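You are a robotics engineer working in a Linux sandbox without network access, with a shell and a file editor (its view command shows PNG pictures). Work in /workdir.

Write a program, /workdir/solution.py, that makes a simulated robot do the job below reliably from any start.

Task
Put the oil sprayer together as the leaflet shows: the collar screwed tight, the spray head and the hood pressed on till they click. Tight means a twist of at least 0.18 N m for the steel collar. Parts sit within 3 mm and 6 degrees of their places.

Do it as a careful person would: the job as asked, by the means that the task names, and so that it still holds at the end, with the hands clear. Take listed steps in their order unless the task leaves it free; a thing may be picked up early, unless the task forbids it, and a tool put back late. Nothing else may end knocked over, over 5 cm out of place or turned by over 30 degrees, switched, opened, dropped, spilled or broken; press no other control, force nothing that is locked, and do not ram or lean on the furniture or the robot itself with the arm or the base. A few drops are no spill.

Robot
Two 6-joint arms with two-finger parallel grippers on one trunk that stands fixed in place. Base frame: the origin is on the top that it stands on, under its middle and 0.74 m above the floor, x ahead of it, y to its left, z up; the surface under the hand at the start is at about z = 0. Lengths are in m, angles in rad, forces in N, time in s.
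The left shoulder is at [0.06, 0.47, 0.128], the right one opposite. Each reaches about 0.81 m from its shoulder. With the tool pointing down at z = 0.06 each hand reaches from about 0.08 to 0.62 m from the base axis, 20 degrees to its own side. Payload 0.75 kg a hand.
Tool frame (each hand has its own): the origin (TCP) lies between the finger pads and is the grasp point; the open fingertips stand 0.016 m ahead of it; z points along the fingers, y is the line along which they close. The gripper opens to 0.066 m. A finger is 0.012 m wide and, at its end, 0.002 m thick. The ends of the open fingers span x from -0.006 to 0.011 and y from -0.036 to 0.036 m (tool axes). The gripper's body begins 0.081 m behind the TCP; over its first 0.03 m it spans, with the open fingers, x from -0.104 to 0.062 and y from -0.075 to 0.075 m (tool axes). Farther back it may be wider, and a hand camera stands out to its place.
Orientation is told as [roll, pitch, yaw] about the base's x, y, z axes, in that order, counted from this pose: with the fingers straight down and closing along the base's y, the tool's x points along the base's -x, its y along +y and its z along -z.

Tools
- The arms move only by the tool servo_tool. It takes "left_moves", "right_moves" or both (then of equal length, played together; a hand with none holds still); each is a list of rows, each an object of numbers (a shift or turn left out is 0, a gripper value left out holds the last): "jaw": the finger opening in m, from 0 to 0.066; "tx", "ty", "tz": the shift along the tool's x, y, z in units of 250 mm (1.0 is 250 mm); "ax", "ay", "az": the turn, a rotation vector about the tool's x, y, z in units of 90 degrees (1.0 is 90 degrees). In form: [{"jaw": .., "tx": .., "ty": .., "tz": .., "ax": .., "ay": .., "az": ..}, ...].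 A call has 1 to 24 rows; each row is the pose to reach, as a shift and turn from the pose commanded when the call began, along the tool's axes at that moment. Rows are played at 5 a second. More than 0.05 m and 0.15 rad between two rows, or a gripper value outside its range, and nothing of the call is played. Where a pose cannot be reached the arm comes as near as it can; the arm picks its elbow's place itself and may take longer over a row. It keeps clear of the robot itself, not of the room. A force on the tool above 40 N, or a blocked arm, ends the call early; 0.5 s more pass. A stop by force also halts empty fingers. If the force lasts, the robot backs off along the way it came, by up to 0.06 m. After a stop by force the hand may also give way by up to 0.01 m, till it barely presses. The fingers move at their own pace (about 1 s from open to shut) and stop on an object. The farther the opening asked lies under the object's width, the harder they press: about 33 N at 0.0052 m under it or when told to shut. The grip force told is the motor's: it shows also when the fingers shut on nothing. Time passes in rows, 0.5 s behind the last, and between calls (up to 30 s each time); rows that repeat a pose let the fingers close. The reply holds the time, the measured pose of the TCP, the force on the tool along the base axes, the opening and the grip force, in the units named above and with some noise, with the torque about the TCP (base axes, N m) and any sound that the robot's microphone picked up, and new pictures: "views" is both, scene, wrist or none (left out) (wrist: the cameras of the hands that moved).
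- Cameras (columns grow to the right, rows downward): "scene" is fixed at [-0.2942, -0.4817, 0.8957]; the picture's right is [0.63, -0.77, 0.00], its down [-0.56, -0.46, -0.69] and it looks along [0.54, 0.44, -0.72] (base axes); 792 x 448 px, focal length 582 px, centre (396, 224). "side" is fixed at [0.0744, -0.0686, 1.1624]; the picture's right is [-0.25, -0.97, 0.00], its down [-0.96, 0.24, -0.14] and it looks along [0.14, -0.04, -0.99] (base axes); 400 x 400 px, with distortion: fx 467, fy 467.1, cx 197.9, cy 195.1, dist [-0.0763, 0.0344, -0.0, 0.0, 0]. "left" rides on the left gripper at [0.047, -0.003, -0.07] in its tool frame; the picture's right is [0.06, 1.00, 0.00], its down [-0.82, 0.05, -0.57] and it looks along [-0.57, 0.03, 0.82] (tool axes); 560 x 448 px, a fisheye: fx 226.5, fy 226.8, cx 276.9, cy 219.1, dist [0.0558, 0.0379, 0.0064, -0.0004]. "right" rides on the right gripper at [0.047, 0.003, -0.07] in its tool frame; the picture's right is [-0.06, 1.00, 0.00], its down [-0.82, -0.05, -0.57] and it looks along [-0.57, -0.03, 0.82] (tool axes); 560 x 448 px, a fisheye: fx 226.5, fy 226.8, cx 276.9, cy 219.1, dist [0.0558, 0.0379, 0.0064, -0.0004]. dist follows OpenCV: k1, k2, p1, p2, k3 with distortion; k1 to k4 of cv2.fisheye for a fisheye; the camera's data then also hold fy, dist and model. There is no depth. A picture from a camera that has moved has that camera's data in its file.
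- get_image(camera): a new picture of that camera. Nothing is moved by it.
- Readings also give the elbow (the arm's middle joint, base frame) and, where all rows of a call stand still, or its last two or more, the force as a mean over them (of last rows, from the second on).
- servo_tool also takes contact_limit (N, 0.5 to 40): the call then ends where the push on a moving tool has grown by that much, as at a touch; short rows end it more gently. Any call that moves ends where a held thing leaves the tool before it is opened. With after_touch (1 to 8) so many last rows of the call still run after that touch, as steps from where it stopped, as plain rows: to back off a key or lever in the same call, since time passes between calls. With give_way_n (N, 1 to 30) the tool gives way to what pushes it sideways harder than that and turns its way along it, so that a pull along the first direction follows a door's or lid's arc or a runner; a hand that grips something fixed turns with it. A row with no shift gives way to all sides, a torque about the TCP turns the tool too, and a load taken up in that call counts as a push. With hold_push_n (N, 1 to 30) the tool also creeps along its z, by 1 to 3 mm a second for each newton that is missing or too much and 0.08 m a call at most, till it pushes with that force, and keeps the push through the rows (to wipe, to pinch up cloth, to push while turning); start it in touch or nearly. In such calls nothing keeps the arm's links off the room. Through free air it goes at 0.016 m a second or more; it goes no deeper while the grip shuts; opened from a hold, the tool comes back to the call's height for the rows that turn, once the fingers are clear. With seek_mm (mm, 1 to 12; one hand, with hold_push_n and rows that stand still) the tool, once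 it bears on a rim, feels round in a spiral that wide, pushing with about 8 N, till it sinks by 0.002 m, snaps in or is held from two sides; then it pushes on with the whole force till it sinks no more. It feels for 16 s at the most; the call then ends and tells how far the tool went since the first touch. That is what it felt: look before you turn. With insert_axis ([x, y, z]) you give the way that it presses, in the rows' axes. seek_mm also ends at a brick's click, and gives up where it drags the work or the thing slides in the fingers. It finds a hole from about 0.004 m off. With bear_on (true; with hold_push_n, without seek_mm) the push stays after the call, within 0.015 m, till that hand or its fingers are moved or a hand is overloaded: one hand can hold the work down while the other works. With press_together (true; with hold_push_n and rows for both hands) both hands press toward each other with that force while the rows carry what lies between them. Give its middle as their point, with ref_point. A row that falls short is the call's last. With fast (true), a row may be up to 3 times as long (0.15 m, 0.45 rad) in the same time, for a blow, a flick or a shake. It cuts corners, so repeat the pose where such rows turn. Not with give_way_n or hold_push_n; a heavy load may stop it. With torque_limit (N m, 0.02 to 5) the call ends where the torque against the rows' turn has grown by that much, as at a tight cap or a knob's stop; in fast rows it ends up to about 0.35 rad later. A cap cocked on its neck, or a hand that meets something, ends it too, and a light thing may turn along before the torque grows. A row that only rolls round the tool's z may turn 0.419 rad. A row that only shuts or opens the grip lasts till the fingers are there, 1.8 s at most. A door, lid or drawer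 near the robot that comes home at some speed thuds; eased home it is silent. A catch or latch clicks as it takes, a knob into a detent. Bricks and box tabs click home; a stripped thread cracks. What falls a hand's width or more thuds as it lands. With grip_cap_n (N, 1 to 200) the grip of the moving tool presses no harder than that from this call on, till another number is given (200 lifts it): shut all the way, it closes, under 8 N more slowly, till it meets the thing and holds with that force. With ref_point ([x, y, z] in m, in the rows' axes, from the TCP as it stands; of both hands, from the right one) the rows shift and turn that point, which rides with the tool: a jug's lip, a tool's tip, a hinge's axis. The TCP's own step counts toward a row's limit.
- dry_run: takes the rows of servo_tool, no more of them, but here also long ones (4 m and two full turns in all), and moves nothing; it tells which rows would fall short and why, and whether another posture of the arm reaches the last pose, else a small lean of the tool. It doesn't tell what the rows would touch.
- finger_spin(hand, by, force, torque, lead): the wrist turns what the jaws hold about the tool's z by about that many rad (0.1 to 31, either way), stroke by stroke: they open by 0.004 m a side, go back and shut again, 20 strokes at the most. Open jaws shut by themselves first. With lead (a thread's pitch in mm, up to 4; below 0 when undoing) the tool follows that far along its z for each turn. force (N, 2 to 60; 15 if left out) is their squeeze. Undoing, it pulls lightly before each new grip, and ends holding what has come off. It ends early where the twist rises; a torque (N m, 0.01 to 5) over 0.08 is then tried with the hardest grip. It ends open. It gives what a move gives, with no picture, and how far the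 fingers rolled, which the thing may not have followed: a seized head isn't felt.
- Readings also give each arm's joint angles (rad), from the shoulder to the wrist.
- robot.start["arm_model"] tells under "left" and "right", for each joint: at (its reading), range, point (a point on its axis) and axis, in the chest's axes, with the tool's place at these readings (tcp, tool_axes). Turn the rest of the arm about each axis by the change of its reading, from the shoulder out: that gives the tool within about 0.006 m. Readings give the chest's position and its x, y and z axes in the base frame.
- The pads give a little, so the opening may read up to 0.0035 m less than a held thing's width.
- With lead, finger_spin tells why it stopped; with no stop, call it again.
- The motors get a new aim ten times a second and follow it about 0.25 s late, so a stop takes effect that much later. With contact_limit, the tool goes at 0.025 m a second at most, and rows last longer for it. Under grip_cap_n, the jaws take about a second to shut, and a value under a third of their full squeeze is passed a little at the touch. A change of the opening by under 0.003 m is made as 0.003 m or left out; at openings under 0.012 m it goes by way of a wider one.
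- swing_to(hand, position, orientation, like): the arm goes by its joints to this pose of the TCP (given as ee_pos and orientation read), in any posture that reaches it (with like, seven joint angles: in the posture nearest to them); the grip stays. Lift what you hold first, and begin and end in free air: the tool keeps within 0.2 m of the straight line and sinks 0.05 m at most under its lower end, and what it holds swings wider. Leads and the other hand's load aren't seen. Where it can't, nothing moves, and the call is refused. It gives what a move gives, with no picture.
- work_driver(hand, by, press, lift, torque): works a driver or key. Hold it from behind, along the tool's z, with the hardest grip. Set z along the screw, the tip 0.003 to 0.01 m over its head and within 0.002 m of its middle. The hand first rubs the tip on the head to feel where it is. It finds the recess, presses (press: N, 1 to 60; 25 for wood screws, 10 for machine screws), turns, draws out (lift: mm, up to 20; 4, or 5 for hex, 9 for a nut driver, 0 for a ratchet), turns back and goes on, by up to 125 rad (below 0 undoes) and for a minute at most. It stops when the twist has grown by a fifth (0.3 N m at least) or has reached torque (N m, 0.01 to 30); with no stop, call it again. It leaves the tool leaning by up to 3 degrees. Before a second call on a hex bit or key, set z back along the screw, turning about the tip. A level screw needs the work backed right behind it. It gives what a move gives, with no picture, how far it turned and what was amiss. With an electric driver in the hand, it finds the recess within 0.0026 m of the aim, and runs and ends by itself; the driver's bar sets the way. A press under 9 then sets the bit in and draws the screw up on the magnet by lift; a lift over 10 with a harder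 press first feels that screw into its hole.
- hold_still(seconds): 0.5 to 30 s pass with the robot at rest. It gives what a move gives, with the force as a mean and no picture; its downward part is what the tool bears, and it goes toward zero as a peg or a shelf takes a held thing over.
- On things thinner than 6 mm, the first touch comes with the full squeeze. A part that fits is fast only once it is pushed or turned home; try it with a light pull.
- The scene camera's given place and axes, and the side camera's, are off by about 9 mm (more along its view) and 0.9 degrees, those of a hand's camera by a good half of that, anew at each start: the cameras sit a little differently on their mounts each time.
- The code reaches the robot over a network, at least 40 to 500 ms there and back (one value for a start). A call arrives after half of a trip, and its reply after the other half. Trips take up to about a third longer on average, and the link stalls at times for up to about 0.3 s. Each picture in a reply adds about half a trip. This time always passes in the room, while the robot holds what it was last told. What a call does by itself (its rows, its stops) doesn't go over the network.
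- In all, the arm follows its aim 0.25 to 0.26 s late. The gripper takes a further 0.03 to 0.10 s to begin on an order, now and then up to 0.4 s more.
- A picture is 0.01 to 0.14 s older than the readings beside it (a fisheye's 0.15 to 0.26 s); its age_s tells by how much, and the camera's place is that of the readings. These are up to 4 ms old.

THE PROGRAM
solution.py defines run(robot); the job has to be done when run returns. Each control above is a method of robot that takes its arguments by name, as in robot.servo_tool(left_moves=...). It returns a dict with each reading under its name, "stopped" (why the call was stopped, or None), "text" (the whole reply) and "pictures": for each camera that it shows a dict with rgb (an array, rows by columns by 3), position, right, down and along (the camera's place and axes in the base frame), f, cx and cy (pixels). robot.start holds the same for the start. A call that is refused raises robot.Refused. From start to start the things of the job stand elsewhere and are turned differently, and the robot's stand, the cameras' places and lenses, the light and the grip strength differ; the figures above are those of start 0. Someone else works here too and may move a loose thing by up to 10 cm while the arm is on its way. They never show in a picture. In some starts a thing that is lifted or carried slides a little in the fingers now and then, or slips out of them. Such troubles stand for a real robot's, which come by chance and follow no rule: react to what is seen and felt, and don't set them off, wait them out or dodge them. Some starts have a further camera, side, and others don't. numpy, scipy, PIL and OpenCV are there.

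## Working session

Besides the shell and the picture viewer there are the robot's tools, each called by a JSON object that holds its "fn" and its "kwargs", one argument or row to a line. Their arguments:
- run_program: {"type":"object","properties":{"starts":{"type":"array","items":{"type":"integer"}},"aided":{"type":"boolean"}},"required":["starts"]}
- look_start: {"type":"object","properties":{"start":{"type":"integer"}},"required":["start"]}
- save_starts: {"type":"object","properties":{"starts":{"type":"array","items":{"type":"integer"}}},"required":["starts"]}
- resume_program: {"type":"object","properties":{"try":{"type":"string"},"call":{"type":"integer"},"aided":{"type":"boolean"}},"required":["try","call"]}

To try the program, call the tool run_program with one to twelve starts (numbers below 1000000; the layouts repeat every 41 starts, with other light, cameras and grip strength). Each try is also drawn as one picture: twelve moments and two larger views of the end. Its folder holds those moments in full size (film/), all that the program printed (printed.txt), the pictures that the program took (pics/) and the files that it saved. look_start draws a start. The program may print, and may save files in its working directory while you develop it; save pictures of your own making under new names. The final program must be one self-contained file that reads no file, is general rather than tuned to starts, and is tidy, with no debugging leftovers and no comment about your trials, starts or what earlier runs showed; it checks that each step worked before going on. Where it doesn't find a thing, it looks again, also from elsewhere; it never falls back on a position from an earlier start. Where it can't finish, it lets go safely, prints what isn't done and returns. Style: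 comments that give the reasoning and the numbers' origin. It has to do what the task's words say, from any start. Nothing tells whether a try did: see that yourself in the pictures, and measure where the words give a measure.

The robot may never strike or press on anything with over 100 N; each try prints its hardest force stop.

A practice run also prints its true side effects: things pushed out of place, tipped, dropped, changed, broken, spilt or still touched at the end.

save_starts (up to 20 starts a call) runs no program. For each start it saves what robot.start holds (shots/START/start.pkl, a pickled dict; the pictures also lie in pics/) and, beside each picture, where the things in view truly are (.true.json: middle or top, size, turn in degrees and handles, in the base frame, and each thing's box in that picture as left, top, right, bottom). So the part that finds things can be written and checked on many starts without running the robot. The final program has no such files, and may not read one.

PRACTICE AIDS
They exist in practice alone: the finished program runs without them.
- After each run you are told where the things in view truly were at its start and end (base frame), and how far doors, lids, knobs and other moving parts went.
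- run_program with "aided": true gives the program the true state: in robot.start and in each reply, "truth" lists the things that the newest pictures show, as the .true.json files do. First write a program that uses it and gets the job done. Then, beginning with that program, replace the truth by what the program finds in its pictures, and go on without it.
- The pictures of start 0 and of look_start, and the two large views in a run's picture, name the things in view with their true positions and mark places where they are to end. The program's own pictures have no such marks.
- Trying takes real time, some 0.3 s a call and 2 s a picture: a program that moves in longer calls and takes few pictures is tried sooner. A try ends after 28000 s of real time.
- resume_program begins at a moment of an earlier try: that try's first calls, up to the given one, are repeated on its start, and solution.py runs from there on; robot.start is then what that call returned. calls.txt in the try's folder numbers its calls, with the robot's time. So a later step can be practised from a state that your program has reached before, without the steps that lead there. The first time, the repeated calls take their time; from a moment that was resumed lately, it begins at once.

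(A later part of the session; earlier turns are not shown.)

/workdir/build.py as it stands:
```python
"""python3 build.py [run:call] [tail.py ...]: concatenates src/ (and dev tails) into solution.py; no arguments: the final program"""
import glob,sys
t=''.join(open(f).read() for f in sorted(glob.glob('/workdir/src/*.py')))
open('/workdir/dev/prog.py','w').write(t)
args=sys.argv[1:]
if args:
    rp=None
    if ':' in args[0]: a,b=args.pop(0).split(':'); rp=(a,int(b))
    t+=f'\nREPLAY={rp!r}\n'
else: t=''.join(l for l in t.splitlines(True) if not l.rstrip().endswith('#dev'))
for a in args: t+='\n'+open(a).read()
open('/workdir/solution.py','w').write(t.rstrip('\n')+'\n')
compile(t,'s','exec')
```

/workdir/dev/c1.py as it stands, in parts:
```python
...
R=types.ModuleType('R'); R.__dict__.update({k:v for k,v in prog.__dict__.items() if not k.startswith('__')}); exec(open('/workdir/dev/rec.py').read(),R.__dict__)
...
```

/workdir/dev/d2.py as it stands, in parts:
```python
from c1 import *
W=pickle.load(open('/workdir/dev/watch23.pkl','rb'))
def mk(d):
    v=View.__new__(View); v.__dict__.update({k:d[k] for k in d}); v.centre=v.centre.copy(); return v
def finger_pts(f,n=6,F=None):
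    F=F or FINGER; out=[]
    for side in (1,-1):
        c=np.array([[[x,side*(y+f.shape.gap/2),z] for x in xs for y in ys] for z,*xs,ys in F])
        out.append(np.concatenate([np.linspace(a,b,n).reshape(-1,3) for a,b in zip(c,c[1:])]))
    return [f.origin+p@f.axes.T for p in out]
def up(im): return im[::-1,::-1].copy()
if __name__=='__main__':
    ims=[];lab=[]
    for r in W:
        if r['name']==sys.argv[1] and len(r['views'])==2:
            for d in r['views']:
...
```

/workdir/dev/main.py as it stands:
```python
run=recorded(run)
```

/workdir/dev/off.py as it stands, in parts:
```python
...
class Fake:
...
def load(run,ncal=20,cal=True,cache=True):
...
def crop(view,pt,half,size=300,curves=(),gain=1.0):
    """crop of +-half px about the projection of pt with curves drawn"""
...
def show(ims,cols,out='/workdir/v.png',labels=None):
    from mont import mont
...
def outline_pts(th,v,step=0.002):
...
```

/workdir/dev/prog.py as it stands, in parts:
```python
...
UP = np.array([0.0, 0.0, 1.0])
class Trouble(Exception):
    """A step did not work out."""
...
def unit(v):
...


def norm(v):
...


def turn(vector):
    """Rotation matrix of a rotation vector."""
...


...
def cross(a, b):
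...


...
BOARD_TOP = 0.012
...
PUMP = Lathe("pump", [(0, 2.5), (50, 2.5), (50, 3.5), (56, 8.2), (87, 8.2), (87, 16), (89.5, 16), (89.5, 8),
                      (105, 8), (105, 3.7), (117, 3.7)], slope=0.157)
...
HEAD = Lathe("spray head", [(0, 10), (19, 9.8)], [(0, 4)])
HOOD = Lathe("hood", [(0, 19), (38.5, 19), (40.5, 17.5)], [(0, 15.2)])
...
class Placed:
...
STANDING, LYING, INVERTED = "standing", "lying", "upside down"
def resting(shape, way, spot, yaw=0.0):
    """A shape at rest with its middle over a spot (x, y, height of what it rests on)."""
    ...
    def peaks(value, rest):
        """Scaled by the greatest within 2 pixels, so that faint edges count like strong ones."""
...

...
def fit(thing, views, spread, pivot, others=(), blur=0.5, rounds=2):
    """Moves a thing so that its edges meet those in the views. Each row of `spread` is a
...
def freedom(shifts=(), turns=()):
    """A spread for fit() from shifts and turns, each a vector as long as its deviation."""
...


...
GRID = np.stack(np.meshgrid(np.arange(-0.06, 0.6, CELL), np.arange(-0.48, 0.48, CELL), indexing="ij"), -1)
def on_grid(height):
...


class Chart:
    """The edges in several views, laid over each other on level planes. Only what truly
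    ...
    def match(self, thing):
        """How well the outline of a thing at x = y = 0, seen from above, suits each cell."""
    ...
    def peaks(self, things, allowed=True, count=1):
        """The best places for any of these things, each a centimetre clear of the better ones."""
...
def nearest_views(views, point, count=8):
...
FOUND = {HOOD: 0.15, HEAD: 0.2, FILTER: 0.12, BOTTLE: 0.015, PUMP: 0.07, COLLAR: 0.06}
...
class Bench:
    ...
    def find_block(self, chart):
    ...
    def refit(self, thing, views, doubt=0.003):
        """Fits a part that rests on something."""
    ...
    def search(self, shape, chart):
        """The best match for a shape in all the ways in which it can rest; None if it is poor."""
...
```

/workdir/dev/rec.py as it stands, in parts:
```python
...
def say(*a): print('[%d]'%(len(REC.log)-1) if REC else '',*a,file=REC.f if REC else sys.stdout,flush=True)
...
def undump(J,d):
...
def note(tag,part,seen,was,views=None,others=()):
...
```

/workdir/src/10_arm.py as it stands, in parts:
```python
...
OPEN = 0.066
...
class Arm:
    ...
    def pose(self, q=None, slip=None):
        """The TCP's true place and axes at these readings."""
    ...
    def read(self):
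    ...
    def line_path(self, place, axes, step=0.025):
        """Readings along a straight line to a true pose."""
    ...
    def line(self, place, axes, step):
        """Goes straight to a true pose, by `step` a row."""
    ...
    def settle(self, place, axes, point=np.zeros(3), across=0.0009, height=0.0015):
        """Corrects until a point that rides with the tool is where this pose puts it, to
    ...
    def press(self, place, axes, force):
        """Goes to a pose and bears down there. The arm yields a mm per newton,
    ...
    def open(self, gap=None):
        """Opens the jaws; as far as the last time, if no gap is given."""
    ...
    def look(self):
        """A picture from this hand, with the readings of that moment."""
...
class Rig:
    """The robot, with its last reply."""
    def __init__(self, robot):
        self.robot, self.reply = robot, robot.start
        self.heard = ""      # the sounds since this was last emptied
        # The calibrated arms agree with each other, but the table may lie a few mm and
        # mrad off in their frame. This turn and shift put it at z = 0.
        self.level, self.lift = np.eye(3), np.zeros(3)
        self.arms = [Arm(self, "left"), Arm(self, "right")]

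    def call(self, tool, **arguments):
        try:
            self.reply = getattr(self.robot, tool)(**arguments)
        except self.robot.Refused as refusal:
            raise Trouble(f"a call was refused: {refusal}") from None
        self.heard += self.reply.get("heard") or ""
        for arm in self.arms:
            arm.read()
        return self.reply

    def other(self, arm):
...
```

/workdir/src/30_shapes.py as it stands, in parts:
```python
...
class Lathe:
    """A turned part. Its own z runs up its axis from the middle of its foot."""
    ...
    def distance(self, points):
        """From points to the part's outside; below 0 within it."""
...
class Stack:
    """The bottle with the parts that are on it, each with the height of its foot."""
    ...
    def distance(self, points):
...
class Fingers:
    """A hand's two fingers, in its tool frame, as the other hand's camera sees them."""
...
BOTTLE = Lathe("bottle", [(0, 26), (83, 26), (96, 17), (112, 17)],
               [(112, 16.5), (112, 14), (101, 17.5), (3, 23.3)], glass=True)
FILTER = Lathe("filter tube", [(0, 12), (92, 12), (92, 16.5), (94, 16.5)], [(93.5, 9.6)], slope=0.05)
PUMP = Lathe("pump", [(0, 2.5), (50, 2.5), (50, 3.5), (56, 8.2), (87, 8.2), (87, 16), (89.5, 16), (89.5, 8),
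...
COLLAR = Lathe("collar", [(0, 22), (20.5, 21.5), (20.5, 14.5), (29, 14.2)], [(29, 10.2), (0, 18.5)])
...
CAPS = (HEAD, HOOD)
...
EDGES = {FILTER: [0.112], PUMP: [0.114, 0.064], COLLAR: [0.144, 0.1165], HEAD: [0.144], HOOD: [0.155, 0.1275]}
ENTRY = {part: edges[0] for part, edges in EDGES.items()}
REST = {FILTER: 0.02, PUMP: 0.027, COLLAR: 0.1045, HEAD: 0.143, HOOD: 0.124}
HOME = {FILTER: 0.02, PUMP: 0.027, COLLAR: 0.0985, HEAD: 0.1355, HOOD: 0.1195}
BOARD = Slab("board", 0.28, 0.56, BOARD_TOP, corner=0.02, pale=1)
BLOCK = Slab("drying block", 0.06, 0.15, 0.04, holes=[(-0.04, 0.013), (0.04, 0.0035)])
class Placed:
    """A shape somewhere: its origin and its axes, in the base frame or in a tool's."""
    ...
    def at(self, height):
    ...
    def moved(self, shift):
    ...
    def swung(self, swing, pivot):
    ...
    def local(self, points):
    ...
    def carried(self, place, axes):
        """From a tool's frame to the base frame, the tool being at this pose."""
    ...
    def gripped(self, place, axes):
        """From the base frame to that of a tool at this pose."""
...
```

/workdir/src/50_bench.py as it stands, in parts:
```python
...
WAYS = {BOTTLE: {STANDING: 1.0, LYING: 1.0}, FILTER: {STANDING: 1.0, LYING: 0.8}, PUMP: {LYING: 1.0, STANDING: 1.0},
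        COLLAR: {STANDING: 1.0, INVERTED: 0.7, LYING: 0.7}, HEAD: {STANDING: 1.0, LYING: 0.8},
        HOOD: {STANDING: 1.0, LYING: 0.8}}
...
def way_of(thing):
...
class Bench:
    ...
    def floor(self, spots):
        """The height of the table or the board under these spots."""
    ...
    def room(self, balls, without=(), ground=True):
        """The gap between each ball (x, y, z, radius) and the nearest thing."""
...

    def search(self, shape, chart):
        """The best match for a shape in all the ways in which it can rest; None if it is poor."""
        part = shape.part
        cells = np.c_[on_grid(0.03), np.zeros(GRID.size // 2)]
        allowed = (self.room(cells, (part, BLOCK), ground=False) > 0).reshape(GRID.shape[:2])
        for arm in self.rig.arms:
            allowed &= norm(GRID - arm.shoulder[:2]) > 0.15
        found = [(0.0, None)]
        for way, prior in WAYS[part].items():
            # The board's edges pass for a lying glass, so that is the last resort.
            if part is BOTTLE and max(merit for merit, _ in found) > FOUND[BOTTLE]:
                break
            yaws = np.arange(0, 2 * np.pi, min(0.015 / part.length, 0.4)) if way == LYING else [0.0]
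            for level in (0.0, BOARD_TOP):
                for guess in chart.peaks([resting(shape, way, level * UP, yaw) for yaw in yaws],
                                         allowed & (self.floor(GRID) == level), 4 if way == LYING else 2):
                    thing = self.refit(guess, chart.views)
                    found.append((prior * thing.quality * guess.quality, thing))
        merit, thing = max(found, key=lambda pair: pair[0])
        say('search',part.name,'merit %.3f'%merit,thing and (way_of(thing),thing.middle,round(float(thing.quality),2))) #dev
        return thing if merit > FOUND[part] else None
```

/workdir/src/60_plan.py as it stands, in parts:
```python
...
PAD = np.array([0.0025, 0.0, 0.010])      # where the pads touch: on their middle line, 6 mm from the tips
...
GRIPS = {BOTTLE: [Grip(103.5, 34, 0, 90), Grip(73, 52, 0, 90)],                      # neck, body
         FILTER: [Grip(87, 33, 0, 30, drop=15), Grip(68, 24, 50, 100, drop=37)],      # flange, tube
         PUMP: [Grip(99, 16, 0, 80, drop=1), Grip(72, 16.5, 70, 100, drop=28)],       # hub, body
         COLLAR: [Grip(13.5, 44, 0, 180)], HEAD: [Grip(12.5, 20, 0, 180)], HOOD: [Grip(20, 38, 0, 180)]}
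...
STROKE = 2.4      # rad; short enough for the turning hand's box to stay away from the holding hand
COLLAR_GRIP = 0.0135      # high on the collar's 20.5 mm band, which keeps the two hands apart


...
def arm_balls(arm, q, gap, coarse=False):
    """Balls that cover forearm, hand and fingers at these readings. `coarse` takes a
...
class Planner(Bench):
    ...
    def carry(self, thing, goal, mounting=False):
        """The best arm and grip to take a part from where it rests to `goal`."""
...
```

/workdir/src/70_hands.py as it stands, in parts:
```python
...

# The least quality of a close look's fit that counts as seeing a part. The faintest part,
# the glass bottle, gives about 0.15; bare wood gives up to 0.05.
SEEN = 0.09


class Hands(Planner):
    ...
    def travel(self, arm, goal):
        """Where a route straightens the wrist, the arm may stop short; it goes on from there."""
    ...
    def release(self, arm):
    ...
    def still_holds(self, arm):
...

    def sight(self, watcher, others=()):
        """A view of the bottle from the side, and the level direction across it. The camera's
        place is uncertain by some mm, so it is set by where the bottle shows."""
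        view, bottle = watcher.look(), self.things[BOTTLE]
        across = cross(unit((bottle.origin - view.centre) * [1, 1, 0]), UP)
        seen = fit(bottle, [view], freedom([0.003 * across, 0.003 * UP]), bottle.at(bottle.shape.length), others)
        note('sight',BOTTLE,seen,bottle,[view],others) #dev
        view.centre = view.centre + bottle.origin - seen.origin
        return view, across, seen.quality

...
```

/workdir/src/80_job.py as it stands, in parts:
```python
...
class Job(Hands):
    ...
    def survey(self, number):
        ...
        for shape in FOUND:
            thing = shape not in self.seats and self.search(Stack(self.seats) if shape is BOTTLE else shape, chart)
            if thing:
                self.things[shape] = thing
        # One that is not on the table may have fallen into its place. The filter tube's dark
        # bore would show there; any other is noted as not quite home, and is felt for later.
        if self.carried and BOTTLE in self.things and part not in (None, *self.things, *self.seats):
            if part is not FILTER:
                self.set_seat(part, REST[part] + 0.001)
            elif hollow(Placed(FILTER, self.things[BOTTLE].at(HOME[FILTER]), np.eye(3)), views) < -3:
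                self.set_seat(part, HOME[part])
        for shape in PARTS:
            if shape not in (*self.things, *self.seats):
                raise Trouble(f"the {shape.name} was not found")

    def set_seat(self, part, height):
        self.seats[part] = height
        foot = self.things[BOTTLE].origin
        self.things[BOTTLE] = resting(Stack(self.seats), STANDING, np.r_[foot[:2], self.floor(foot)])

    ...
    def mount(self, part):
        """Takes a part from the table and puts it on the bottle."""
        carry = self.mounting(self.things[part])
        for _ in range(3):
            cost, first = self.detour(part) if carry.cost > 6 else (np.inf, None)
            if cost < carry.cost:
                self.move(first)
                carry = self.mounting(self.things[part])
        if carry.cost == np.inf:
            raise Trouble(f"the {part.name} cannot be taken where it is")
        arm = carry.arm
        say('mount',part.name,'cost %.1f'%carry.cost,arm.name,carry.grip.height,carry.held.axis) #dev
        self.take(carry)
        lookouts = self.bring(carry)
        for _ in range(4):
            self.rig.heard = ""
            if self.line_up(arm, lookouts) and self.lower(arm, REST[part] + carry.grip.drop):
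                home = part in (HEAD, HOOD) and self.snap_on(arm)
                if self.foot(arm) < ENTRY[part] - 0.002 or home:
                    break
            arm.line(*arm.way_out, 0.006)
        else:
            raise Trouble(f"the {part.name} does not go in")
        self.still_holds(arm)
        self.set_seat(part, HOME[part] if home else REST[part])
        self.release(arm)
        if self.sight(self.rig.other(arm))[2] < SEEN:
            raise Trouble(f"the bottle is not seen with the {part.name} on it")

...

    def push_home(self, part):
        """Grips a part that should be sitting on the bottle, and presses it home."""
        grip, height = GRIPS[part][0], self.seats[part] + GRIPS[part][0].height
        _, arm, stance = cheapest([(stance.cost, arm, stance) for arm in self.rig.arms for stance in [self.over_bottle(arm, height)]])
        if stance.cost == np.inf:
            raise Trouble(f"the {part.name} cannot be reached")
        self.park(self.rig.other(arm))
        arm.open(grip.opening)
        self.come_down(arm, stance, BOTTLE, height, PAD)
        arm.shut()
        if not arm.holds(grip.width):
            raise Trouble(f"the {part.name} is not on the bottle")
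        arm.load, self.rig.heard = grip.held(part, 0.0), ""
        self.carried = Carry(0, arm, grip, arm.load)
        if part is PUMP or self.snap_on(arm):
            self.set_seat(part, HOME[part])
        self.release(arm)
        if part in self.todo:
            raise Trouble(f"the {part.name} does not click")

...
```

```bash
cd /workdir && python3 - <<'E'
p='src/30_shapes.py'; s=open(p).read()
s=s.replace('''FILTER = Lathe("filter tube"''','''NECK = Lathe("bottle's top", [(60, 26), (83, 26), (96, 17), (112, 17)], [(112, 16.5), (112, 14), (101, 17.5)], glass=True)
FILTER = Lathe("filter tube"''')
open(p,'w').write(s)

p='src/10_arm.py'; s=open(p).read()
s=s.replace('''        self.heard = ""      # the sounds since this was last emptied
''','''        self.clicked = False      # whether a click was heard since this was last cleared
''')
s=s.replace('''        self.heard += self.reply.get("heard") or ""
''','''        self.clicked |= any(sound in (self.reply.get("heard") or "") for sound in ("snap", "click"))
''')
open(p,'w').write(s)

p='src/60_plan.py'; s=open(p).read()
s=s.replace('''COLLAR_GRIP = 0.0135      # high on the collar's 20.5 mm band, which keeps the two hands apart
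''','''COLLAR_GRIP = GRIPS[COLLAR][0].height      # high on its 20.5 mm band, which keeps the two hands apart
''')
open(p,'w').write(s)

p='src/70_hands.py'; s=open(p).read()
s=s.replace('''# The least quality of a close look's fit that counts as seeing a part. The faintest part,
# the glass bottle, gives about 0.15; bare wood gives up to 0.05.
SEEN = 0.09
''','''# The least quality of a close look's fit that counts as seeing a thing. An empty place gives
# up to 0.05. A part gives 0.13 or more; so does the bottle from above, but from the side the
# room shows through its glass.
SEEN, GLIMPSED = 0.09, 0.07
''')
a=s.index('    def sight(self'); 
s=s[:a]+'''    def sight(self, watcher, others=(), rise=0.0):
        """A view of the bottle from the side, the level direction across it, and how well the
        bottle shows, `rise` above its place. The camera's own place is uncertain by some mm,
        so it is set by where the bottle shows."""
        view, bottle = watcher.look(), self.things[BOTTLE].moved(rise * UP)
        across = cross(unit((bottle.origin - view.centre) * [1, 1, 0]), UP)
        seen = fit(bottle, [view], freedom([0.003 * across, 0.003 * UP]), bottle.at(bottle.shape.length), others)
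        note('sight',BOTTLE,seen,bottle,[view],others) #dev
        view.centre = view.centre + bottle.origin - seen.origin
        return view, across, seen.quality

    def watch(self, arm, lookouts, doubt):
        """Finds the part that an arm holds over the bottle, in the other hand's views from one
        or two lookouts, and returns the views. One view tells nothing about the distance."""
        watcher, sights = self.rig.other(arm), []
        for q in lookouts:
            self.travel(watcher, q)
            place, axes = arm.pose()
            fingers = Placed(Fingers(arm.gap), place, axes)
            sights.append(self.sight(watcher, [fingers]))
        self.still_holds(arm)
        views, (across, *_), qualities = zip(*sights)
        both = len(views) == 2
        if both and np.mean(qualities) < GLIMPSED:
            raise Trouble("the bottle is not where it was")
        shifts = [doubt * across, doubt * cross(across, UP)][:len(views)] + [doubt * UP]
        held, pad = arm.load.carried(place, axes), place + axes @ PAD
        if held.shape.length < 0.05:
            # The fingers cover much of a short part, but their own edges are plain. They tell
            # by how much the two arms disagree; and the part is midway between them.
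            miss = place - fit(fingers, views, freedom(shifts), pad, [held]).origin
            say('fingers',np.round(miss*1000,1)) #dev
            self.things[BOTTLE] = self.things[BOTTLE].moved(miss)
            for view in views:
                view.centre = view.centre + miss
            shifts = doubt * (axes * [0.5, 0.12, 0.7]).T
        # A part can slide down between the pads, and swing about the line between them. A
        # wide swing is believed only if it fits better by more than fits scatter.
        spread = freedom(shifts, [3 * doubt * axes[:, 0], 12 * doubt * axes[:, 1]])
        fits = [fit(held.swung(swing * axes[:, 1], pad), views, spread, pad, [fingers, self.things[BOTTLE]])
                for swing in ((0, 0.12, -0.12, 0.25, -0.25) if both else (0,))]
        seen = max(fits, key=lambda seen: seen.quality + 0.04 * (seen is fits[0]))
        note('watch%d'%len(views),held.shape,seen,held,views,[fingers,self.things[BOTTLE]]) #dev
        if both and seen.quality < SEEN:
            raise Trouble(f"the {held.shape.name} is not seen between the fingers")
        arm.load = seen.gripped(place, axes)
        return views

    def aimed(self, arm, height):
        """The pose in which the held part is upright on the bottle's axis, its foot at this height."""
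        axes = arm.pose()[1]
        axes = turn(cross(axes @ arm.load.axis, UP)) @ axes
        return self.things[BOTTLE].origin + height * UP - axes @ arm.load.origin, axes

    def foot(self, arm):
        """The height of the held part's foot over the bottle's."""
        return self.things[BOTTLE].local(arm.load.carried(*arm.pose()).origin)[2]

    def off_axis(self, arm):
        return norm(self.things[BOTTLE].local(arm.load.carried(*arm.pose()).origin)[:2])

    def bring(self, carry):
        """Takes the held part over the bottle. Returns the lookouts for the other hand."""
        arm, part, bottle = carry.arm, carry.held.shape, self.things[BOTTLE]
        self.travel(arm, carry.put.above)
        # From the side, the room's edges can pass for the bare glass; from above they cannot.
        if part is FILTER and carry.put.axes[2, 2] < -0.8:
            seen = fit(bottle, [arm.look()], freedom(0.003 * np.eye(3)[:2]), bottle.middle, [arm.load.carried(*arm.pose())])
            note('over',BOTTLE,seen,bottle) #dev
            if seen.quality < GLIMPSED:
                raise Trouble("the bottle is not where it was")
        path = arm.line_path(carry.put.place, carry.put.axes, 0.02)
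        others = np.concatenate([arm_balls(arm, q, OPEN, True) for q in [arm.q] + path])
        # For the collar the bottle's neck has to be in the picture too.
        return self.lookouts(self.rig.other(arm), bottle.at(ENTRY[part] - 0.02 * (part is COLLAR)), others)

    def poise(self, arm, edge):
        """Holds a part 4 mm over an edge. What counts is its foot, or the point of it that is
        level with the bottle's rim."""
        if self.foot(arm) > edge + 0.007:
            arm.line(*self.aimed(arm, edge + 0.005), 0.004)
        arm.settle(*self.aimed(arm, edge + 0.004), arm.load.at(max(BOTTLE.length - edge, 0)))

    def line_up(self, arm, lookouts):
        """Holds a part just over its entry. Tells whether it is seen within 2 mm of the
        bottle's axis, which is the play of the filter tube in the neck."""
        part = arm.load.shape
        lookouts = sorted(lookouts, key=lambda q: norm(q - self.rig.other(arm).q))
        views, bottle, aside = self.watch(arm, lookouts, 0.003), self.things[BOTTLE], np.zeros(3)
        if part is COLLAR:
            # The views were set by the pump, which can sit 3.5 mm off the neck's axis. The collar
            # has 1 mm of play round the neck and 2 mm round the pump, so the neck counts double.
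            neck = fit(Placed(NECK, bottle.origin, bottle.axes), views, freedom(0.0012 * np.eye(3)[:2]), bottle.at(NECK.length), [bottle])
            aside = 2 / 3 * (neck.origin - bottle.origin)
            note('neck',BOTTLE,neck,Placed(BOTTLE,bottle.origin,bottle.axes)) if 0 else say('neck q %.2f'%neck.quality,np.round(aside*1500,1)) #dev
        arm.way_out = self.aimed(arm, ENTRY[part] + 0.012)
        self.poise(arm, ENTRY[part])
        self.watch(arm, lookouts[1:], 0.001)
        say('off %.1f'%(self.off_axis(arm)*1000)) #dev
        if self.off_axis(arm) > 0.002:
            return False
        self.things[BOTTLE] = self.things[BOTTLE].moved(aside)
        return True

    def lower(self, arm, height):
        """Lowers the held part past its edges, and tells whether it got there. The arm is
        soft, so a part that catches stays high, after a push of a few newtons."""
        edges = EDGES[arm.load.shape]
        for edge, stop in [(edge, max(edge - 0.008, height)) for edge in edges] + [(None, height)]:
            if edge:
                self.poise(arm, edge)
                say('poised',np.round(self.things[BOTTLE].local(arm.load.carried(*arm.pose()).origin)*1000,1)) #dev
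            if self.foot(arm) > stop + 0.002:
                arm.line(*self.aimed(arm, stop), 0.003 if edge else 0.005)
                say('lower %.3f'%stop,np.round(self.things[BOTTLE].local(arm.load.carried(*arm.pose()).origin)*1000,1),arm.force) #dev
            if self.foot(arm) > stop + 0.005:
                return False
        return True

    def snap_on(self, arm):
        """Presses the held cap home, harder each time up to the 30 N that a push fit may
        need; the way that it has yet to go adds up to 8 N. Tells whether it clicked."""
        part = arm.load.shape
        for force in (12, 19, 26):
            arm.press(*self.aimed(arm, HOME[part]), force)
            say('press',force,self.rig.clicked,np.round(self.things[BOTTLE].local(arm.load.carried(*arm.pose()).origin)*1000,1),arm.force) #dev
            # One that is still above its last edge sits on that, and more force would cock it.
            if self.rig.clicked or self.foot(arm) > EDGES[part][-1] - 0.001:
                break
        return self.rig.clicked

    def insert(self, arm, height, lookouts):
        """Brings the held part down to this height on the bottle, and a cap on till it clicks.
        One that catches is lifted and lined up anew."""
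        part, watcher = arm.load.shape, self.rig.other(arm)
        for _ in range(4):
            if self.line_up(arm, lookouts) and self.lower(arm, height) and (part not in CAPS or self.snap_on(arm)):
                return self.still_holds(arm)
            low = arm.pose()
            arm.line(*arm.way_out, 0.006)
            # If the bottle has come up with it, it was in after all: thread or snap ring hold it.
            if self.sight(watcher)[2] < GLIMPSED < self.sight(watcher, rise=(arm.pose()[0] - low[0])[2])[2]:
                return arm.line(*low, 0.003)
        raise Trouble(f"the {part.name} does not go in")
'''
open(p,'w').write(s)

p='src/80_job.py'; s=open(p).read()
a=s.index('        lookouts = self.bring(carry)'); b=s.index('    def push_home')
s=s[:a]+'''        self.rig.clicked = False
        self.insert(arm, REST[part] + carry.grip.drop, self.bring(carry))
        self.set_seat(part, HOME[part] if part in CAPS else REST[part])
        self.release(arm)
        if self.sight(self.rig.other(arm))[2] < GLIMPSED:
            raise Trouble(f"the bottle is not seen with the {part.name} on it")

'''+s[b:]
s=s.replace('''        arm.load, self.rig.heard = grip.held(part, 0.0), ""
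''','''        arm.load = grip.held(part, 0.0)
''')
s=s.replace('''    def set_seat(self, part, height):
        self.seats[part] = height
''','''    def set_seat(self, part, height):
        self.seats[part], self.rig.clicked = height, False
''')
s=s.replace('''                self.set_seat(part, REST[part] + 0.001)
''','''                self.set_seat(part, HOME[part] if part in CAPS and self.rig.clicked else REST[part] + 0.001)
''')
open(p,'w').write(s)
E
sed -i "s/            note('neck',BOTTLE,neck,Placed(BOTTLE,bottle.origin,bottle.axes)) if 0 else say/            say/" src/70_hands.py
python3 build.py dev/rec.py dev/main.py; cat > dev/e4.py <<'E'
from d2 import *
def sv(f):
    d=pickle.load(open(f,'rb')); rig=Rig(Fake(d['start'])); J=Job(rig); R.undump(J,d['before']); views=[mk(v) for v in d['views']]
    return d,J,views
if __name__=='__main__':
  prog.say=lambda *a:None
  for f in sorted(glob.glob('sv/*.pkl')):
    d,J,views=sv(f); chart=Chart(views); J.things={BOARD:J.things[BOARD],BLOCK:J.find_block(chart)}
    print(f,d['why'][:60],'|',{p.name[:4]:round(h*1000) for p,h in J.seats.items()},'turned',round(J.turned,1))
    out=[]
    prog.say=lambda *a:out.append('%s %s %s'%(a[1][:6],a[2][6:],a[3] and '%s%s q%.2f'%(a[3][0][:3],np.round(a[3][1][:2]*1000).astype(int),a[3][2])))
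    for shape in FOUND:
        if shape not in J.seats:
            t=J.search(Stack(J.seats) if shape is BOTTLE else shape,chart)
            if t: J.things[shape]=t
    print('     ',' | '.join(out))
E
cd dev; time python3 e4.py
```

```text
sv/100_175.pkl [132] TROUBLE the collar is not between the fingers | {'filt': 20, 'pump': 27} turned 0.0
      hood 0.464 sta[ 359 -289] q0.47 | spray  0.575 sta[218 -42] q0.48 | bottle 0.165 sta[210  60] q0.22 | collar 0.160 sta[ 311 -215] q0.21
sv/102_124.pkl [86] TROUBLE the pump was not found | {} turned 0.0
      hood 0.527 sta[347  73] q0.49 | spray  0.538 sta[188 -91] q0.44 | filter 0.385 sta[315 177] q0.37 | bottle 0.049 sta[269  -7] q0.13 | pump 0.103 lyi[351 296] q0.26 | collar 0.125 sta[415  76] q0.18
sv/102_162.pkl [124] TROUBLE the pump was not found | {} turned 0.0
      hood 0.570 sta[347  73] q0.51 | spray  0.502 sta[188 -91] q0.41 | filter 0.493 sta[315 176] q0.48 | bottle 0.053 sta[269  -7] q0.14 | pump 0.154 lyi[351 296] q0.32 | collar 0.130 sta[415  76] q0.18
sv/102_373.pkl [330] TROUBLE the hood is not between the fingers | {'filt': 20, 'pump': 27, 'coll': 98, 'spra': 136} turned 12.8
      hood 0.437 sta[367   8] q0.43 | bottle 0.080 sta[266  -9] q0.11
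sv/102_86.pkl [46] TROUBLE the pump was not found | {} turned 0.0
      hood 0.526 sta[347  73] q0.50 | spray  0.442 sta[189 -91] q0.36 | filter 0.417 sta[315 177] q0.44 | bottle 0.045 sta[270  -7] q0.12 | pump 0.121 lyi[351 296] q0.29 | collar 0.108 sta[415  76] q0.16
sv/103_143.pkl [99] TROUBLE the right arm was stopped: stopped in row 6 (ri | {'filt': 20} turned 0.0
      hood 0.511 sta[ 431 -258] q0.48 | spray  0.482 sta[ 274 -210] q0.39 | bottle 0.199 sta[261 -40] q0.22 | pump 0.237 lyi[407 -34] q0.32 | collar 0.153 sta[ 333 -265] q0.21
sv/103_327.pkl [286] TROUBLE the hood is not between the fingers | {'filt': 20, 'pump': 27, 'coll': 98, 'spra': 136} turned 12.7
      hood 0.497 sta[ 368 -239] q0.47 | bottle 0.112 sta[262 -40] q0.14
sv/105_247.pkl [206] TROUBLE the right arm was stopped: out of reach | {'filt': 20, 'pump': 27, 'coll': 98} turned 12.8
      hood 0.494 sta[ 312 -239] q0.50 | spray  0.601 ups[ 125 -182] q0.45 | bottle 0.092 sta[200  20] q0.13
sv/107_169.pkl [124] TROUBLE the bottle is not seen with the pump on it | {'filt': 20, 'pump': 27} turned 0.0
      hood 0.575 sta[ 327 -199] q0.51 | spray  0.412 sta[131 -88] q0.36 | bottle 0.086 sta[247  -5] q0.14 | collar 0.174 sta[348  74] q0.22
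sv/107_285.pkl [234] TROUBLE the collar does not go in | {'filt': 20, 'pump': 27} turned 0.0
      hood 0.600 sta[ 327 -198] q0.52 | spray  0.383 sta[131 -88] q0.36 | bottle 0.130 sta[247  -4] q0.20 | collar 0.168 sta[349  73] q0.22
sv/107_437.pkl [396] TROUBLE the hood is not where it was | {'filt': 20, 'pump': 27, 'coll': 98, 'spra': 136} turned 0.0
      hood 0.560 sta[ 326 -106] q0.51 | bottle 0.054 sta[247  -5] q0.09
sv/108_150.pkl [104] TROUBLE the bottle is not seen with the filter tube on | {'filt': 20} turned 0.0
      hood 0.508 sta[413 -59] q0.50 | spray  0.524 sta[292  25] q0.44 | bottle 0.148 sta[248 -51] q0.19 | pump 0.267 lyi[350 -73] q0.38 | collar 0.156 sta[ 449 -155] q0.23
sv/109_278.pkl [235] TROUBLE the hood is not where it was | {'filt': 20, 'pump': 27, 'coll': 98, 'spra': 136} turned 0.0
      hood 0.519 sta[ 445 -130] q0.48 | bottle 0.125 sta[270  -3] q0.15
sv/111_101.pkl [58] TROUBLE the right arm was stopped in row 5 (right hand) | {} turned 0.0
      hood 0.602 sta[ 294 -197] q0.54 | spray  0.416 sta[ 158 -299] q0.36 | filter 0.561 sta[362   4] q0.46 | bottle 0.050 sta[ 208 -123] q0.15 | pump 0.309 lyi[298 -54] q0.39 | collar 0.135 sta[ 357 -140] q0.19
sv/112_306.pkl [260] TROUBLE the bottle is not seen with the hood on it | {'filt': 20, 'pump': 27, 'coll': 98, 'spra': 136, 'hood': 120} turned 0.0
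      bottle 0.047 sta[245  -7] q0.06
sv/114_217.pkl [171] TROUBLE the bottle is not seen with the collar on it | {'filt': 20, 'pump': 27, 'coll': 104} turned 0.0
      hood 0.430 sta[ 361 -151] q0.45 | spray  0.430 sta[ 199 -126] q0.38 | bottle 0.019 lyi[488 -99] q0.06
sv/114_257.pkl [217] TROUBLE there is no place to work on the bottle | {'filt': 20, 'pump': 27} turned 0.0
      hood 0.449 sta[ 361 -150] q0.45 | spray  0.547 sta[ 198 -126] q0.45 | bottle 0.023 lyi[271 250] q0.07 | collar 0.066 lyi[273 178] q0.19
sv/114_297.pkl [257] TROUBLE there is no place to work on the bottle | {'filt': 20, 'pump': 27} turned 0.0
      hood 0.431 sta[ 361 -151] q0.44 | spray  0.480 sta[ 198 -126] q0.40 | bottle 0.027 lyi[271 249] q0.08 | collar 0.137 lyi[272 171] q0.39
sv/114_341.pkl [297] TROUBLE there is no place to work on the bottle | {'filt': 20, 'pump': 27} turned 0.0
      hood 0.431 sta[ 361 -150] q0.45 | spray  0.510 sta[ 198 -126] q0.43 | bottle 0.027 lyi[278 248] q0.09 | collar 0.040 lyi[ 492 -151] q0.14
sv/114_389.pkl [345] TROUBLE the bottle is not where it was | {'filt': 20, 'pump': 27, 'coll': 106} turned 0.0
      hood 0.437 sta[ 361 -150] q0.44 | spray  0.563 sta[ 198 -126] q0.44 | bottle 0.019 lyi[272 222] q0.06
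sv/114_429.pkl [389] TROUBLE there is no place to work on the bottle | {'filt': 20, 'pump': 27} turned 0.0
      hood 0.445 sta[ 361 -150] q0.45 | spray  0.480 sta[ 199 -126] q0.41 | bottle 0.020 lyi[270 250] q0.06 | collar 0.133 lyi[272 172] q0.38
sv/114_469.pkl [429] TROUBLE there is no place to work on the bottle | {'filt': 20, 'pump': 27} turned 0.0
      hood 0.417 sta[ 361 -150] q0.43 | spray  0.556 sta[ 198 -126] q0.45 | bottle 0.019 lyi[271 249] q0.06 | collar 0.058 lyi[273 174] q0.16
sv/114_513.pkl [472] TROUBLE the bottle is not where it was | {'filt': 20, 'pump': 27, 'coll': 106} turned 0.0
      hood 0.421 sta[ 361 -151] q0.43 | spray  0.465 sta[ 199 -126] q0.39 | bottle 0.018 lyi[272 221] q0.07
sv/114_561.pkl [516] TROUBLE the bottle is not where it was | {'filt': 20, 'pump': 27, 'coll': 106} turned 0.0
      hood 0.418 sta[ 361 -151] q0.44 | spray  0.475 sta[ 199 -126] q0.41 | bottle 0.015 lyi[ 489 -100] q0.05
sv/116_162.pkl [115] TROUBLE the filter tube has slipped | {} turned 0.0
      hood 0.485 sta[ 233 -277] q0.48 | spray  0.616 sta[166  85] q0.48 | filter 0.098 lyi[428  62] q0.19 | bottle 0.053 sta[162 -31] q0.11 | pump 0.216 lyi[367   4] q0.31 | collar 0.174 sta[ 314 -192] q0.22
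sv/116_237.pkl [196] TROUBLE the collar is not where it was | {'filt': 20, 'pump': 27} turned 0.0
      hood 0.543 sta[ 232 -277] q0.51 | spray  0.567 sta[166  85] q0.47 | bottle 0.170 sta[161 -32] q0.24 | collar 0.193 sta[ 359 -271] q0.24
sv/116_382.pkl [338] TROUBLE the bottle is not seen with the spray head on  | {'filt': 20, 'pump': 27, 'coll': 98, 'spra': 136} turned 12.7
      hood 0.468 sta[ 232 -277] q0.48 | bottle 0.112 sta[169 -50] q0.15
real	1m59.283s
user	3m4.702s
sys	0m1.354s
```

```bash
cd /workdir/dev && cat > e5.py <<'E'
from e4 import *
d,J,views=sv('sv/114_217.pkl'); b=J.things[BOTTLE]; print(b.origin,b.shape.seats.values())
vs=nearest_views(views,b.at(0.1),10)
show([crop(v,b.at(0.08),110,310,outline_pts(b,v,0.005)) for v in vs],5)
prog.say=print
chart=Chart(views)
for seats in ({},{FILTER:0.02,PUMP:0.027},{FILTER:0.02,PUMP:0.027,COLLAR:0.1045},{FILTER:0.02,PUMP:0.027,COLLAR:0.112},{FILTER:0.02,PUMP:0.027,COLLAR:0.118}):
    t=resting(Stack(seats),STANDING,np.r_[b.origin[:2],0.012]); f=J.refit(t,views)
    sc=chart.match(resting(Stack(seats),STANDING,0.012*UP)); near=norm(GRID-b.origin[:2])<0.01
    print(list(seats.values()),'q %.2f'%f.quality,(f.origin-b.origin)*1000,'chart here %.2f best %.2f'%(sc[near].max(),sc.max()))
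E
python3 e5.py
```

```text
[0.1993 0.0194 0.012 ] dict_values([0.0, 0.02, 0.027, 0.1045])
[] q 0.02 [-1.9944 -0.1699  0.1973] chart here 0.23 best 0.23
[0.02, 0.027] q 0.03 [-1.9441  0.1225  0.426 ] chart here 0.34 best 0.34
[0.02, 0.027, 0.1045] q 0.03 [-0.2701  4.237  -0.305 ] chart here 0.50 best 0.50
[0.02, 0.027, 0.112] q 0.05 [-3.3129  1.3469  1.2962] chart here 0.66 best 0.66
[0.02, 0.027, 0.118] q 0.05 [-2.2126  2.5018 -1.1135] chart here 0.70 best 0.70
```

View /workdir/v.png

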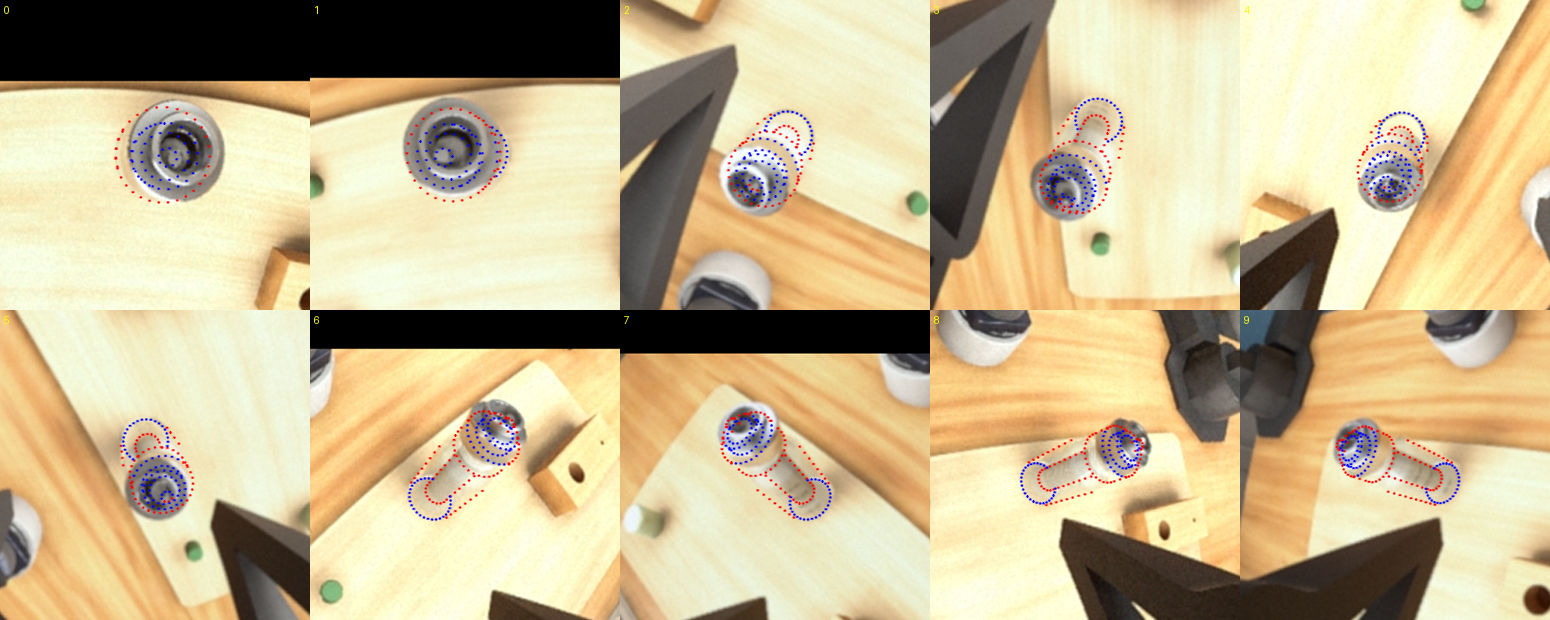

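```bash
cd /workdir && python3 - <<'E'
p='src/50_bench.py'; s=open(p).read()
a=s.index('    def search(self')
s=s[:a]+'''    def search(self, shapes, chart):
        """The best match for a part in any of these shapes, and in any way in which it can
        rest; None if it is poor."""
        part, found = shapes[0].part, [(0.0, None)]
        cells = np.c_[on_grid(0.03), np.zeros(GRID.size // 2)]
        reachable = np.all([norm(GRID - arm.shoulder[:2]) > 0.15 for arm in self.rig.arms], 0)
        for way, prior in WAYS[part].items():
            # The board's edges pass for a lying glass, so that is the last resort.
            if part is BOTTLE and max(merit for merit, _ in found) > FOUND[BOTTLE]:
                break
            # The block has holes for the two long parts to stand in.
            without = (part, BLOCK) if way == STANDING and part in (FILTER, PUMP) else (part,)
            allowed = reachable & (self.room(cells, without, ground=False) > 0).reshape(reachable.shape)
            yaws = np.arange(0, 2 * np.pi, min(0.015 / part.length, 0.4)) if way == LYING else [0.0]
            for shape, level in product(shapes, (0.0, BOARD_TOP)):
                for guess in chart.peaks([resting(shape, way, level * UP, yaw) for yaw in yaws],
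                                         allowed & (self.floor(GRID) == level), 4 if way == LYING else 2):
                    thing = self.refit(guess, chart.views)
                    found.append((prior * thing.quality * guess.quality, thing))
        merit, thing = max(found, key=lambda pair: pair[0])
        say('search',part.name,'merit %.3f'%merit,thing and (way_of(thing),thing.middle,round(float(thing.quality),2),getattr(thing.shape,'seats',{}).values())) #dev
        return thing if merit > FOUND[part] else None
'''
open(p,'w').write(s)
E
python3 build.py dev/rec.py dev/main.py; cat > dev/e6.py <<'E'
from e4 import *
for f in sorted(glob.glob('sv/*.pkl')):
    if f[3:6] in('102','111') and '373' not in f or f[3:6]=='114' and f[7:10] not in('217','257','297','429'): continue
    d,J,views=sv(f); chart=Chart(views); J.things={BOARD:J.things[BOARD],BLOCK:J.find_block(chart)}
    if f[3:6]=='114': J.seats[COLLAR]=0.115
    if f[3:10]=='116_162': J.seats[FILTER]=0.02
    if f[3:10]=='107_437': del J.seats[HEAD]
    out=[]
    prog.say=lambda *a:out.append('%s %s %s'%(a[1][:4],a[2][6:],a[3] and '%s%s'%(a[3][0][:3],np.round(a[3][1][:2]*1000).astype(int))))
    for shape in FOUND:
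        if shape not in J.seats:
            t=J.search([Stack(J.seats) if shape is BOTTLE else shape],chart)
            if t: J.things[shape]=t
    out=[o for o in out if o[:4]=='bott' or f[3:10]=='107_437']+['ABSENT']
    for shape in FOUND:
        if shape in J.seats: J.search([shape],chart)
    print(f[3:10],' | '.join(out),flush=True)
E
cd dev; time python3 e6.py; python3 - <<'E'
import json,glob,collections
c=collections.Counter()
for s in range(41):
    d={}
    for f in glob.glob(f'/workdir/shots/{s}/pics/*.true.json'):
        for t in json.load(open(f))['things']: d[t['name']]=t
    for n,t in d.items(): c[n,round(t.get('tilt',0)/45)*45]+=1
print(sorted(c.items()))
E
```

```text
100_175 bott 0.165 sta[210  60] | ABSENT | filt 0.105 lyi[485  73] | pump 0.056 lyi[479  39]
102_373 bott 0.080 sta[266  -9] | ABSENT | spra 0.082 lyi[122 -62] | filt 0.107 lyi[156 -95] | pump 0.037 lyi[123 -99] | coll 0.047 lyi[163 -99]
103_143 bott 0.199 sta[261 -40] | ABSENT | filt 0.107 lyi[ 525 -213]
103_327 bott 0.112 sta[262 -40] | ABSENT | spra 0.101 lyi[541 153] | filt 0.114 lyi[ 525 -214] | pump 0.035 lyi[528  81] | coll 0.051 lyi[232 -45]
105_247 bott 0.092 sta[200  20] | ABSENT | filt 0.105 lyi[ 486 -219] | pump 0.047 lyi[478  74] | coll 0.039 lyi[ 136 -231]
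107_169 bott 0.086 sta[247  -5] | ABSENT | filt 0.121 lyi[ 431 -193] | pump 0.044 lyi[435  97]
107_285 bott 0.130 sta[247  -4] | ABSENT | filt 0.119 lyi[ 431 -193] | pump 0.043 lyi[435  96]
107_437 hood 0.560 sta[ 326 -106] | spra 0.521 ups[  86 -239] | bott 0.055 sta[248  -5] | ABSENT | filt 0.131 lyi[ 431 -195] | pump 0.047 lyi[435  96] | coll 0.019 lyi[219 194]
108_150 bott 0.148 sta[248 -51] | ABSENT | filt 0.111 lyi[ 524 -182]
109_278 bott 0.125 sta[270  -3] | ABSENT | spra 0.114 lyi[237  99] | filt 0.114 lyi[536 207] | pump 0.046 lyi[531 171] | coll 0.071 lyi[241  -1]
112_306 bott 0.047 sta[245  -7] | ABSENT | hood 0.065 lyi[542 236] | spra 0.103 lyi[539 247] | filt 0.094 lyi[536 211] | pump 0.046 lyi[528 174] | coll 0.049 lyi[213  -9]
114_217 bott 0.034 sta[196  22] | ABSENT | filt 0.102 lyi[493 207] | pump 0.049 lyi[483 170] | coll 0.041 lyi[500 239]
114_257 bott 0.033 sta[196  23] | ABSENT | filt 0.108 lyi[  83 -305] | pump 0.049 lyi[484 171] | coll 0.028 lyi[ 493 -150]
114_297 bott 0.032 sta[196  22] | ABSENT | filt 0.098 lyi[  84 -307] | pump 0.047 lyi[484 171] | coll 0.038 lyi[500 238]
114_429 bott 0.036 sta[196  22] | ABSENT | filt 0.093 lyi[493 207] | pump 0.055 lyi[484 171] | coll 0.039 lyi[500 239]
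116_162 bott 0.206 sta[163 -31] | ABSENT | filt 0.098 lyi[428  62]
116_237 bott 0.170 sta[161 -32] | ABSENT | filt 0.093 lyi[ 424 -269] | pump 0.043 lyi[422  24]
116_382 bott 0.112 sta[169 -50] | ABSENT | spra 0.100 lyi[ 424 -305] | filt 0.097 lyi[ 424 -268] | pump 0.046 lyi[422  -8] | coll 0.069 lyi[209  34]
[(('drying block', 0), 36), (('glass sprayer bottle', 0), 41), (('green spray head', 0), 37), (('green spray head', 180), 4), (('oil sprayer leaflet', 0), 34), (('pale green hood', 0), 41), (('small maple board', 0), 33), (('steel collar', 0), 41), (('steel filter tube', 0), 41), (('white spray pump', 0), 1), (('white spray pump', 90), 40)]
real	1m56.201s
user	3m6.056s
sys	0m1.084s
```

```bash
cd /workdir && grep -h "search" runs/0[12]*_start*/out.txt | grep -v "None" | awk '{n=$3; for(i=1;i<=NF;i++) if($i=="merit") m=$(i+1); w=($0~/lying/)?"lying":"up"; print n,w,m}' | sort -k1,1 -k2,2 -k3,3n | awk '{k=$1" "$2; c[k]++; if(c[k]<=12) s[k]=s[k]" "$3} END{for(k in s) print k,c[k],s[k]}' | sort; cat > dev/e7.py <<'E'
from e4 import *
prog.say=lambda *a:None
ims=[]
for f,part in [(f'sv/114_{k}.pkl',COLLAR) for k in (217,257,297,429)]+[('sv/112_306.pkl',HOOD),('sv/116_382.pkl',HEAD),('sv/105_247.pkl',COLLAR),('sv/109_278.pkl',HEAD)]:
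    d,J,views=sv(f); chart=Chart(views); J.things={BOARD:J.things[BOARD],BLOCK:J.find_block(chart)}
    J.seats.pop(part,None)
    b=J.search([Stack(J.seats)]+[Stack({**J.seats,part:h}) for h in (REST[part],EDGES[part][-1])],chart)
    vs=nearest_views(views,b.at(0.13)); res=[]
    for sw in [(0,0),(1,0),(-1,0),(0,1),(0,-1)]:
        t=Placed(part,b.at(EDGES[part][-1]),np.eye(3)); t=t.swung(0.2*np.r_[sw,0],t.middle)
        res.append(fit(t,vs,freedom(0.003*np.eye(3),0.08*np.eye(3)[:2]),t.middle))
    t=max(res,key=lambda t:t.quality)
    print(f,[round(h,4) for h in b.shape.seats.values()],'%.2f'%b.quality,['%.2f'%r.quality for r in res],np.round(b.local(t.origin)*1000,1),np.round(np.degrees(t.axis[:2])))
    ims+=[crop(v,b.at(0.13),60,195,outline_pts(t,v,0.004)) for v in vs[::2]]
show(ims,8)
E
cd dev; time python3 e7.py
```

```text
bottle lying 9  0.019 0.019 0.020 0.021 0.021 0.021 0.023 0.023 0.028
bottle up 36  0.024 0.042 0.042 0.045 0.045 0.048 0.048 0.050 0.052 0.053 0.053 0.054
collar lying 9  0.046 0.053 0.056 0.063 0.067 0.087 0.093 0.135 0.138
collar up 28  0.109 0.122 0.125 0.125 0.131 0.133 0.133 0.136 0.137 0.141 0.141 0.143
filter lying 1  0.098
filter up 22  0.222 0.222 0.253 0.262 0.283 0.312 0.325 0.341 0.417 0.452 0.452 0.463
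hood up 44  0.158 0.415 0.416 0.417 0.419 0.428 0.431 0.432 0.434 0.436 0.449 0.455
pump lying 25  0.038 0.042 0.084 0.113 0.181 0.190 0.192 0.199 0.217 0.226 0.233 0.234
spray up 39  0.382 0.393 0.411 0.423 0.430 0.442 0.449 0.465 0.475 0.479 0.480 0.480
sv/114_217.pkl [0.0, 0.02, 0.027, 0.1165] 0.06 ['0.13', '0.09', '0.14', '0.07', '0.13'] [  0.1  -3.2 115.2] [-5. 11.]
sv/114_257.pkl [0.0, 0.02, 0.027, 0.1165] 0.06 ['0.14', '0.09', '0.14', '0.10', '0.13'] [  0.9  -2.6 115.3] [-6. 11.]
sv/114_297.pkl [0.0, 0.02, 0.027, 0.1165] 0.05 ['0.16', '0.08', '0.17', '0.09', '0.17'] [  2.2  -3.  115.5] [-12.  11.]
sv/114_429.pkl [0.0, 0.02, 0.027, 0.1165] 0.06 ['0.15', '0.10', '0.16', '0.08', '0.16'] [  0.3  -3.  114.8] [-5. 10.]
sv/112_306.pkl [0.0, 0.02, 0.027, 0.0985, 0.1355, 0.1275] 0.10 ['0.23', '0.21', '0.22', '0.21', '0.22'] [ -0.   -0.8 127. ] [0. 2.]
sv/116_382.pkl [0.0, 0.02, 0.027, 0.0985, 0.143] 0.11 ['0.13', '0.12', '0.30', '0.31', '0.12'] [ -1.3   0.9 135. ] [4. 2.]
sv/105_247.pkl [0.0, 0.02, 0.027, 0.1045] 0.08 ['0.07', '0.07', '0.07', '0.08', '0.07'] [  0.1  -0.9 116.9] [9. 1.]
sv/109_278.pkl [0.0, 0.02, 0.027, 0.0985, 0.143] 0.12 ['0.28', '0.26', '0.25', '0.29', '0.23'] [ -1.   -1.  135.3] [5. 2.]
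real	0m24.132s
user	0m37.591s
sys	0m0.530s
```

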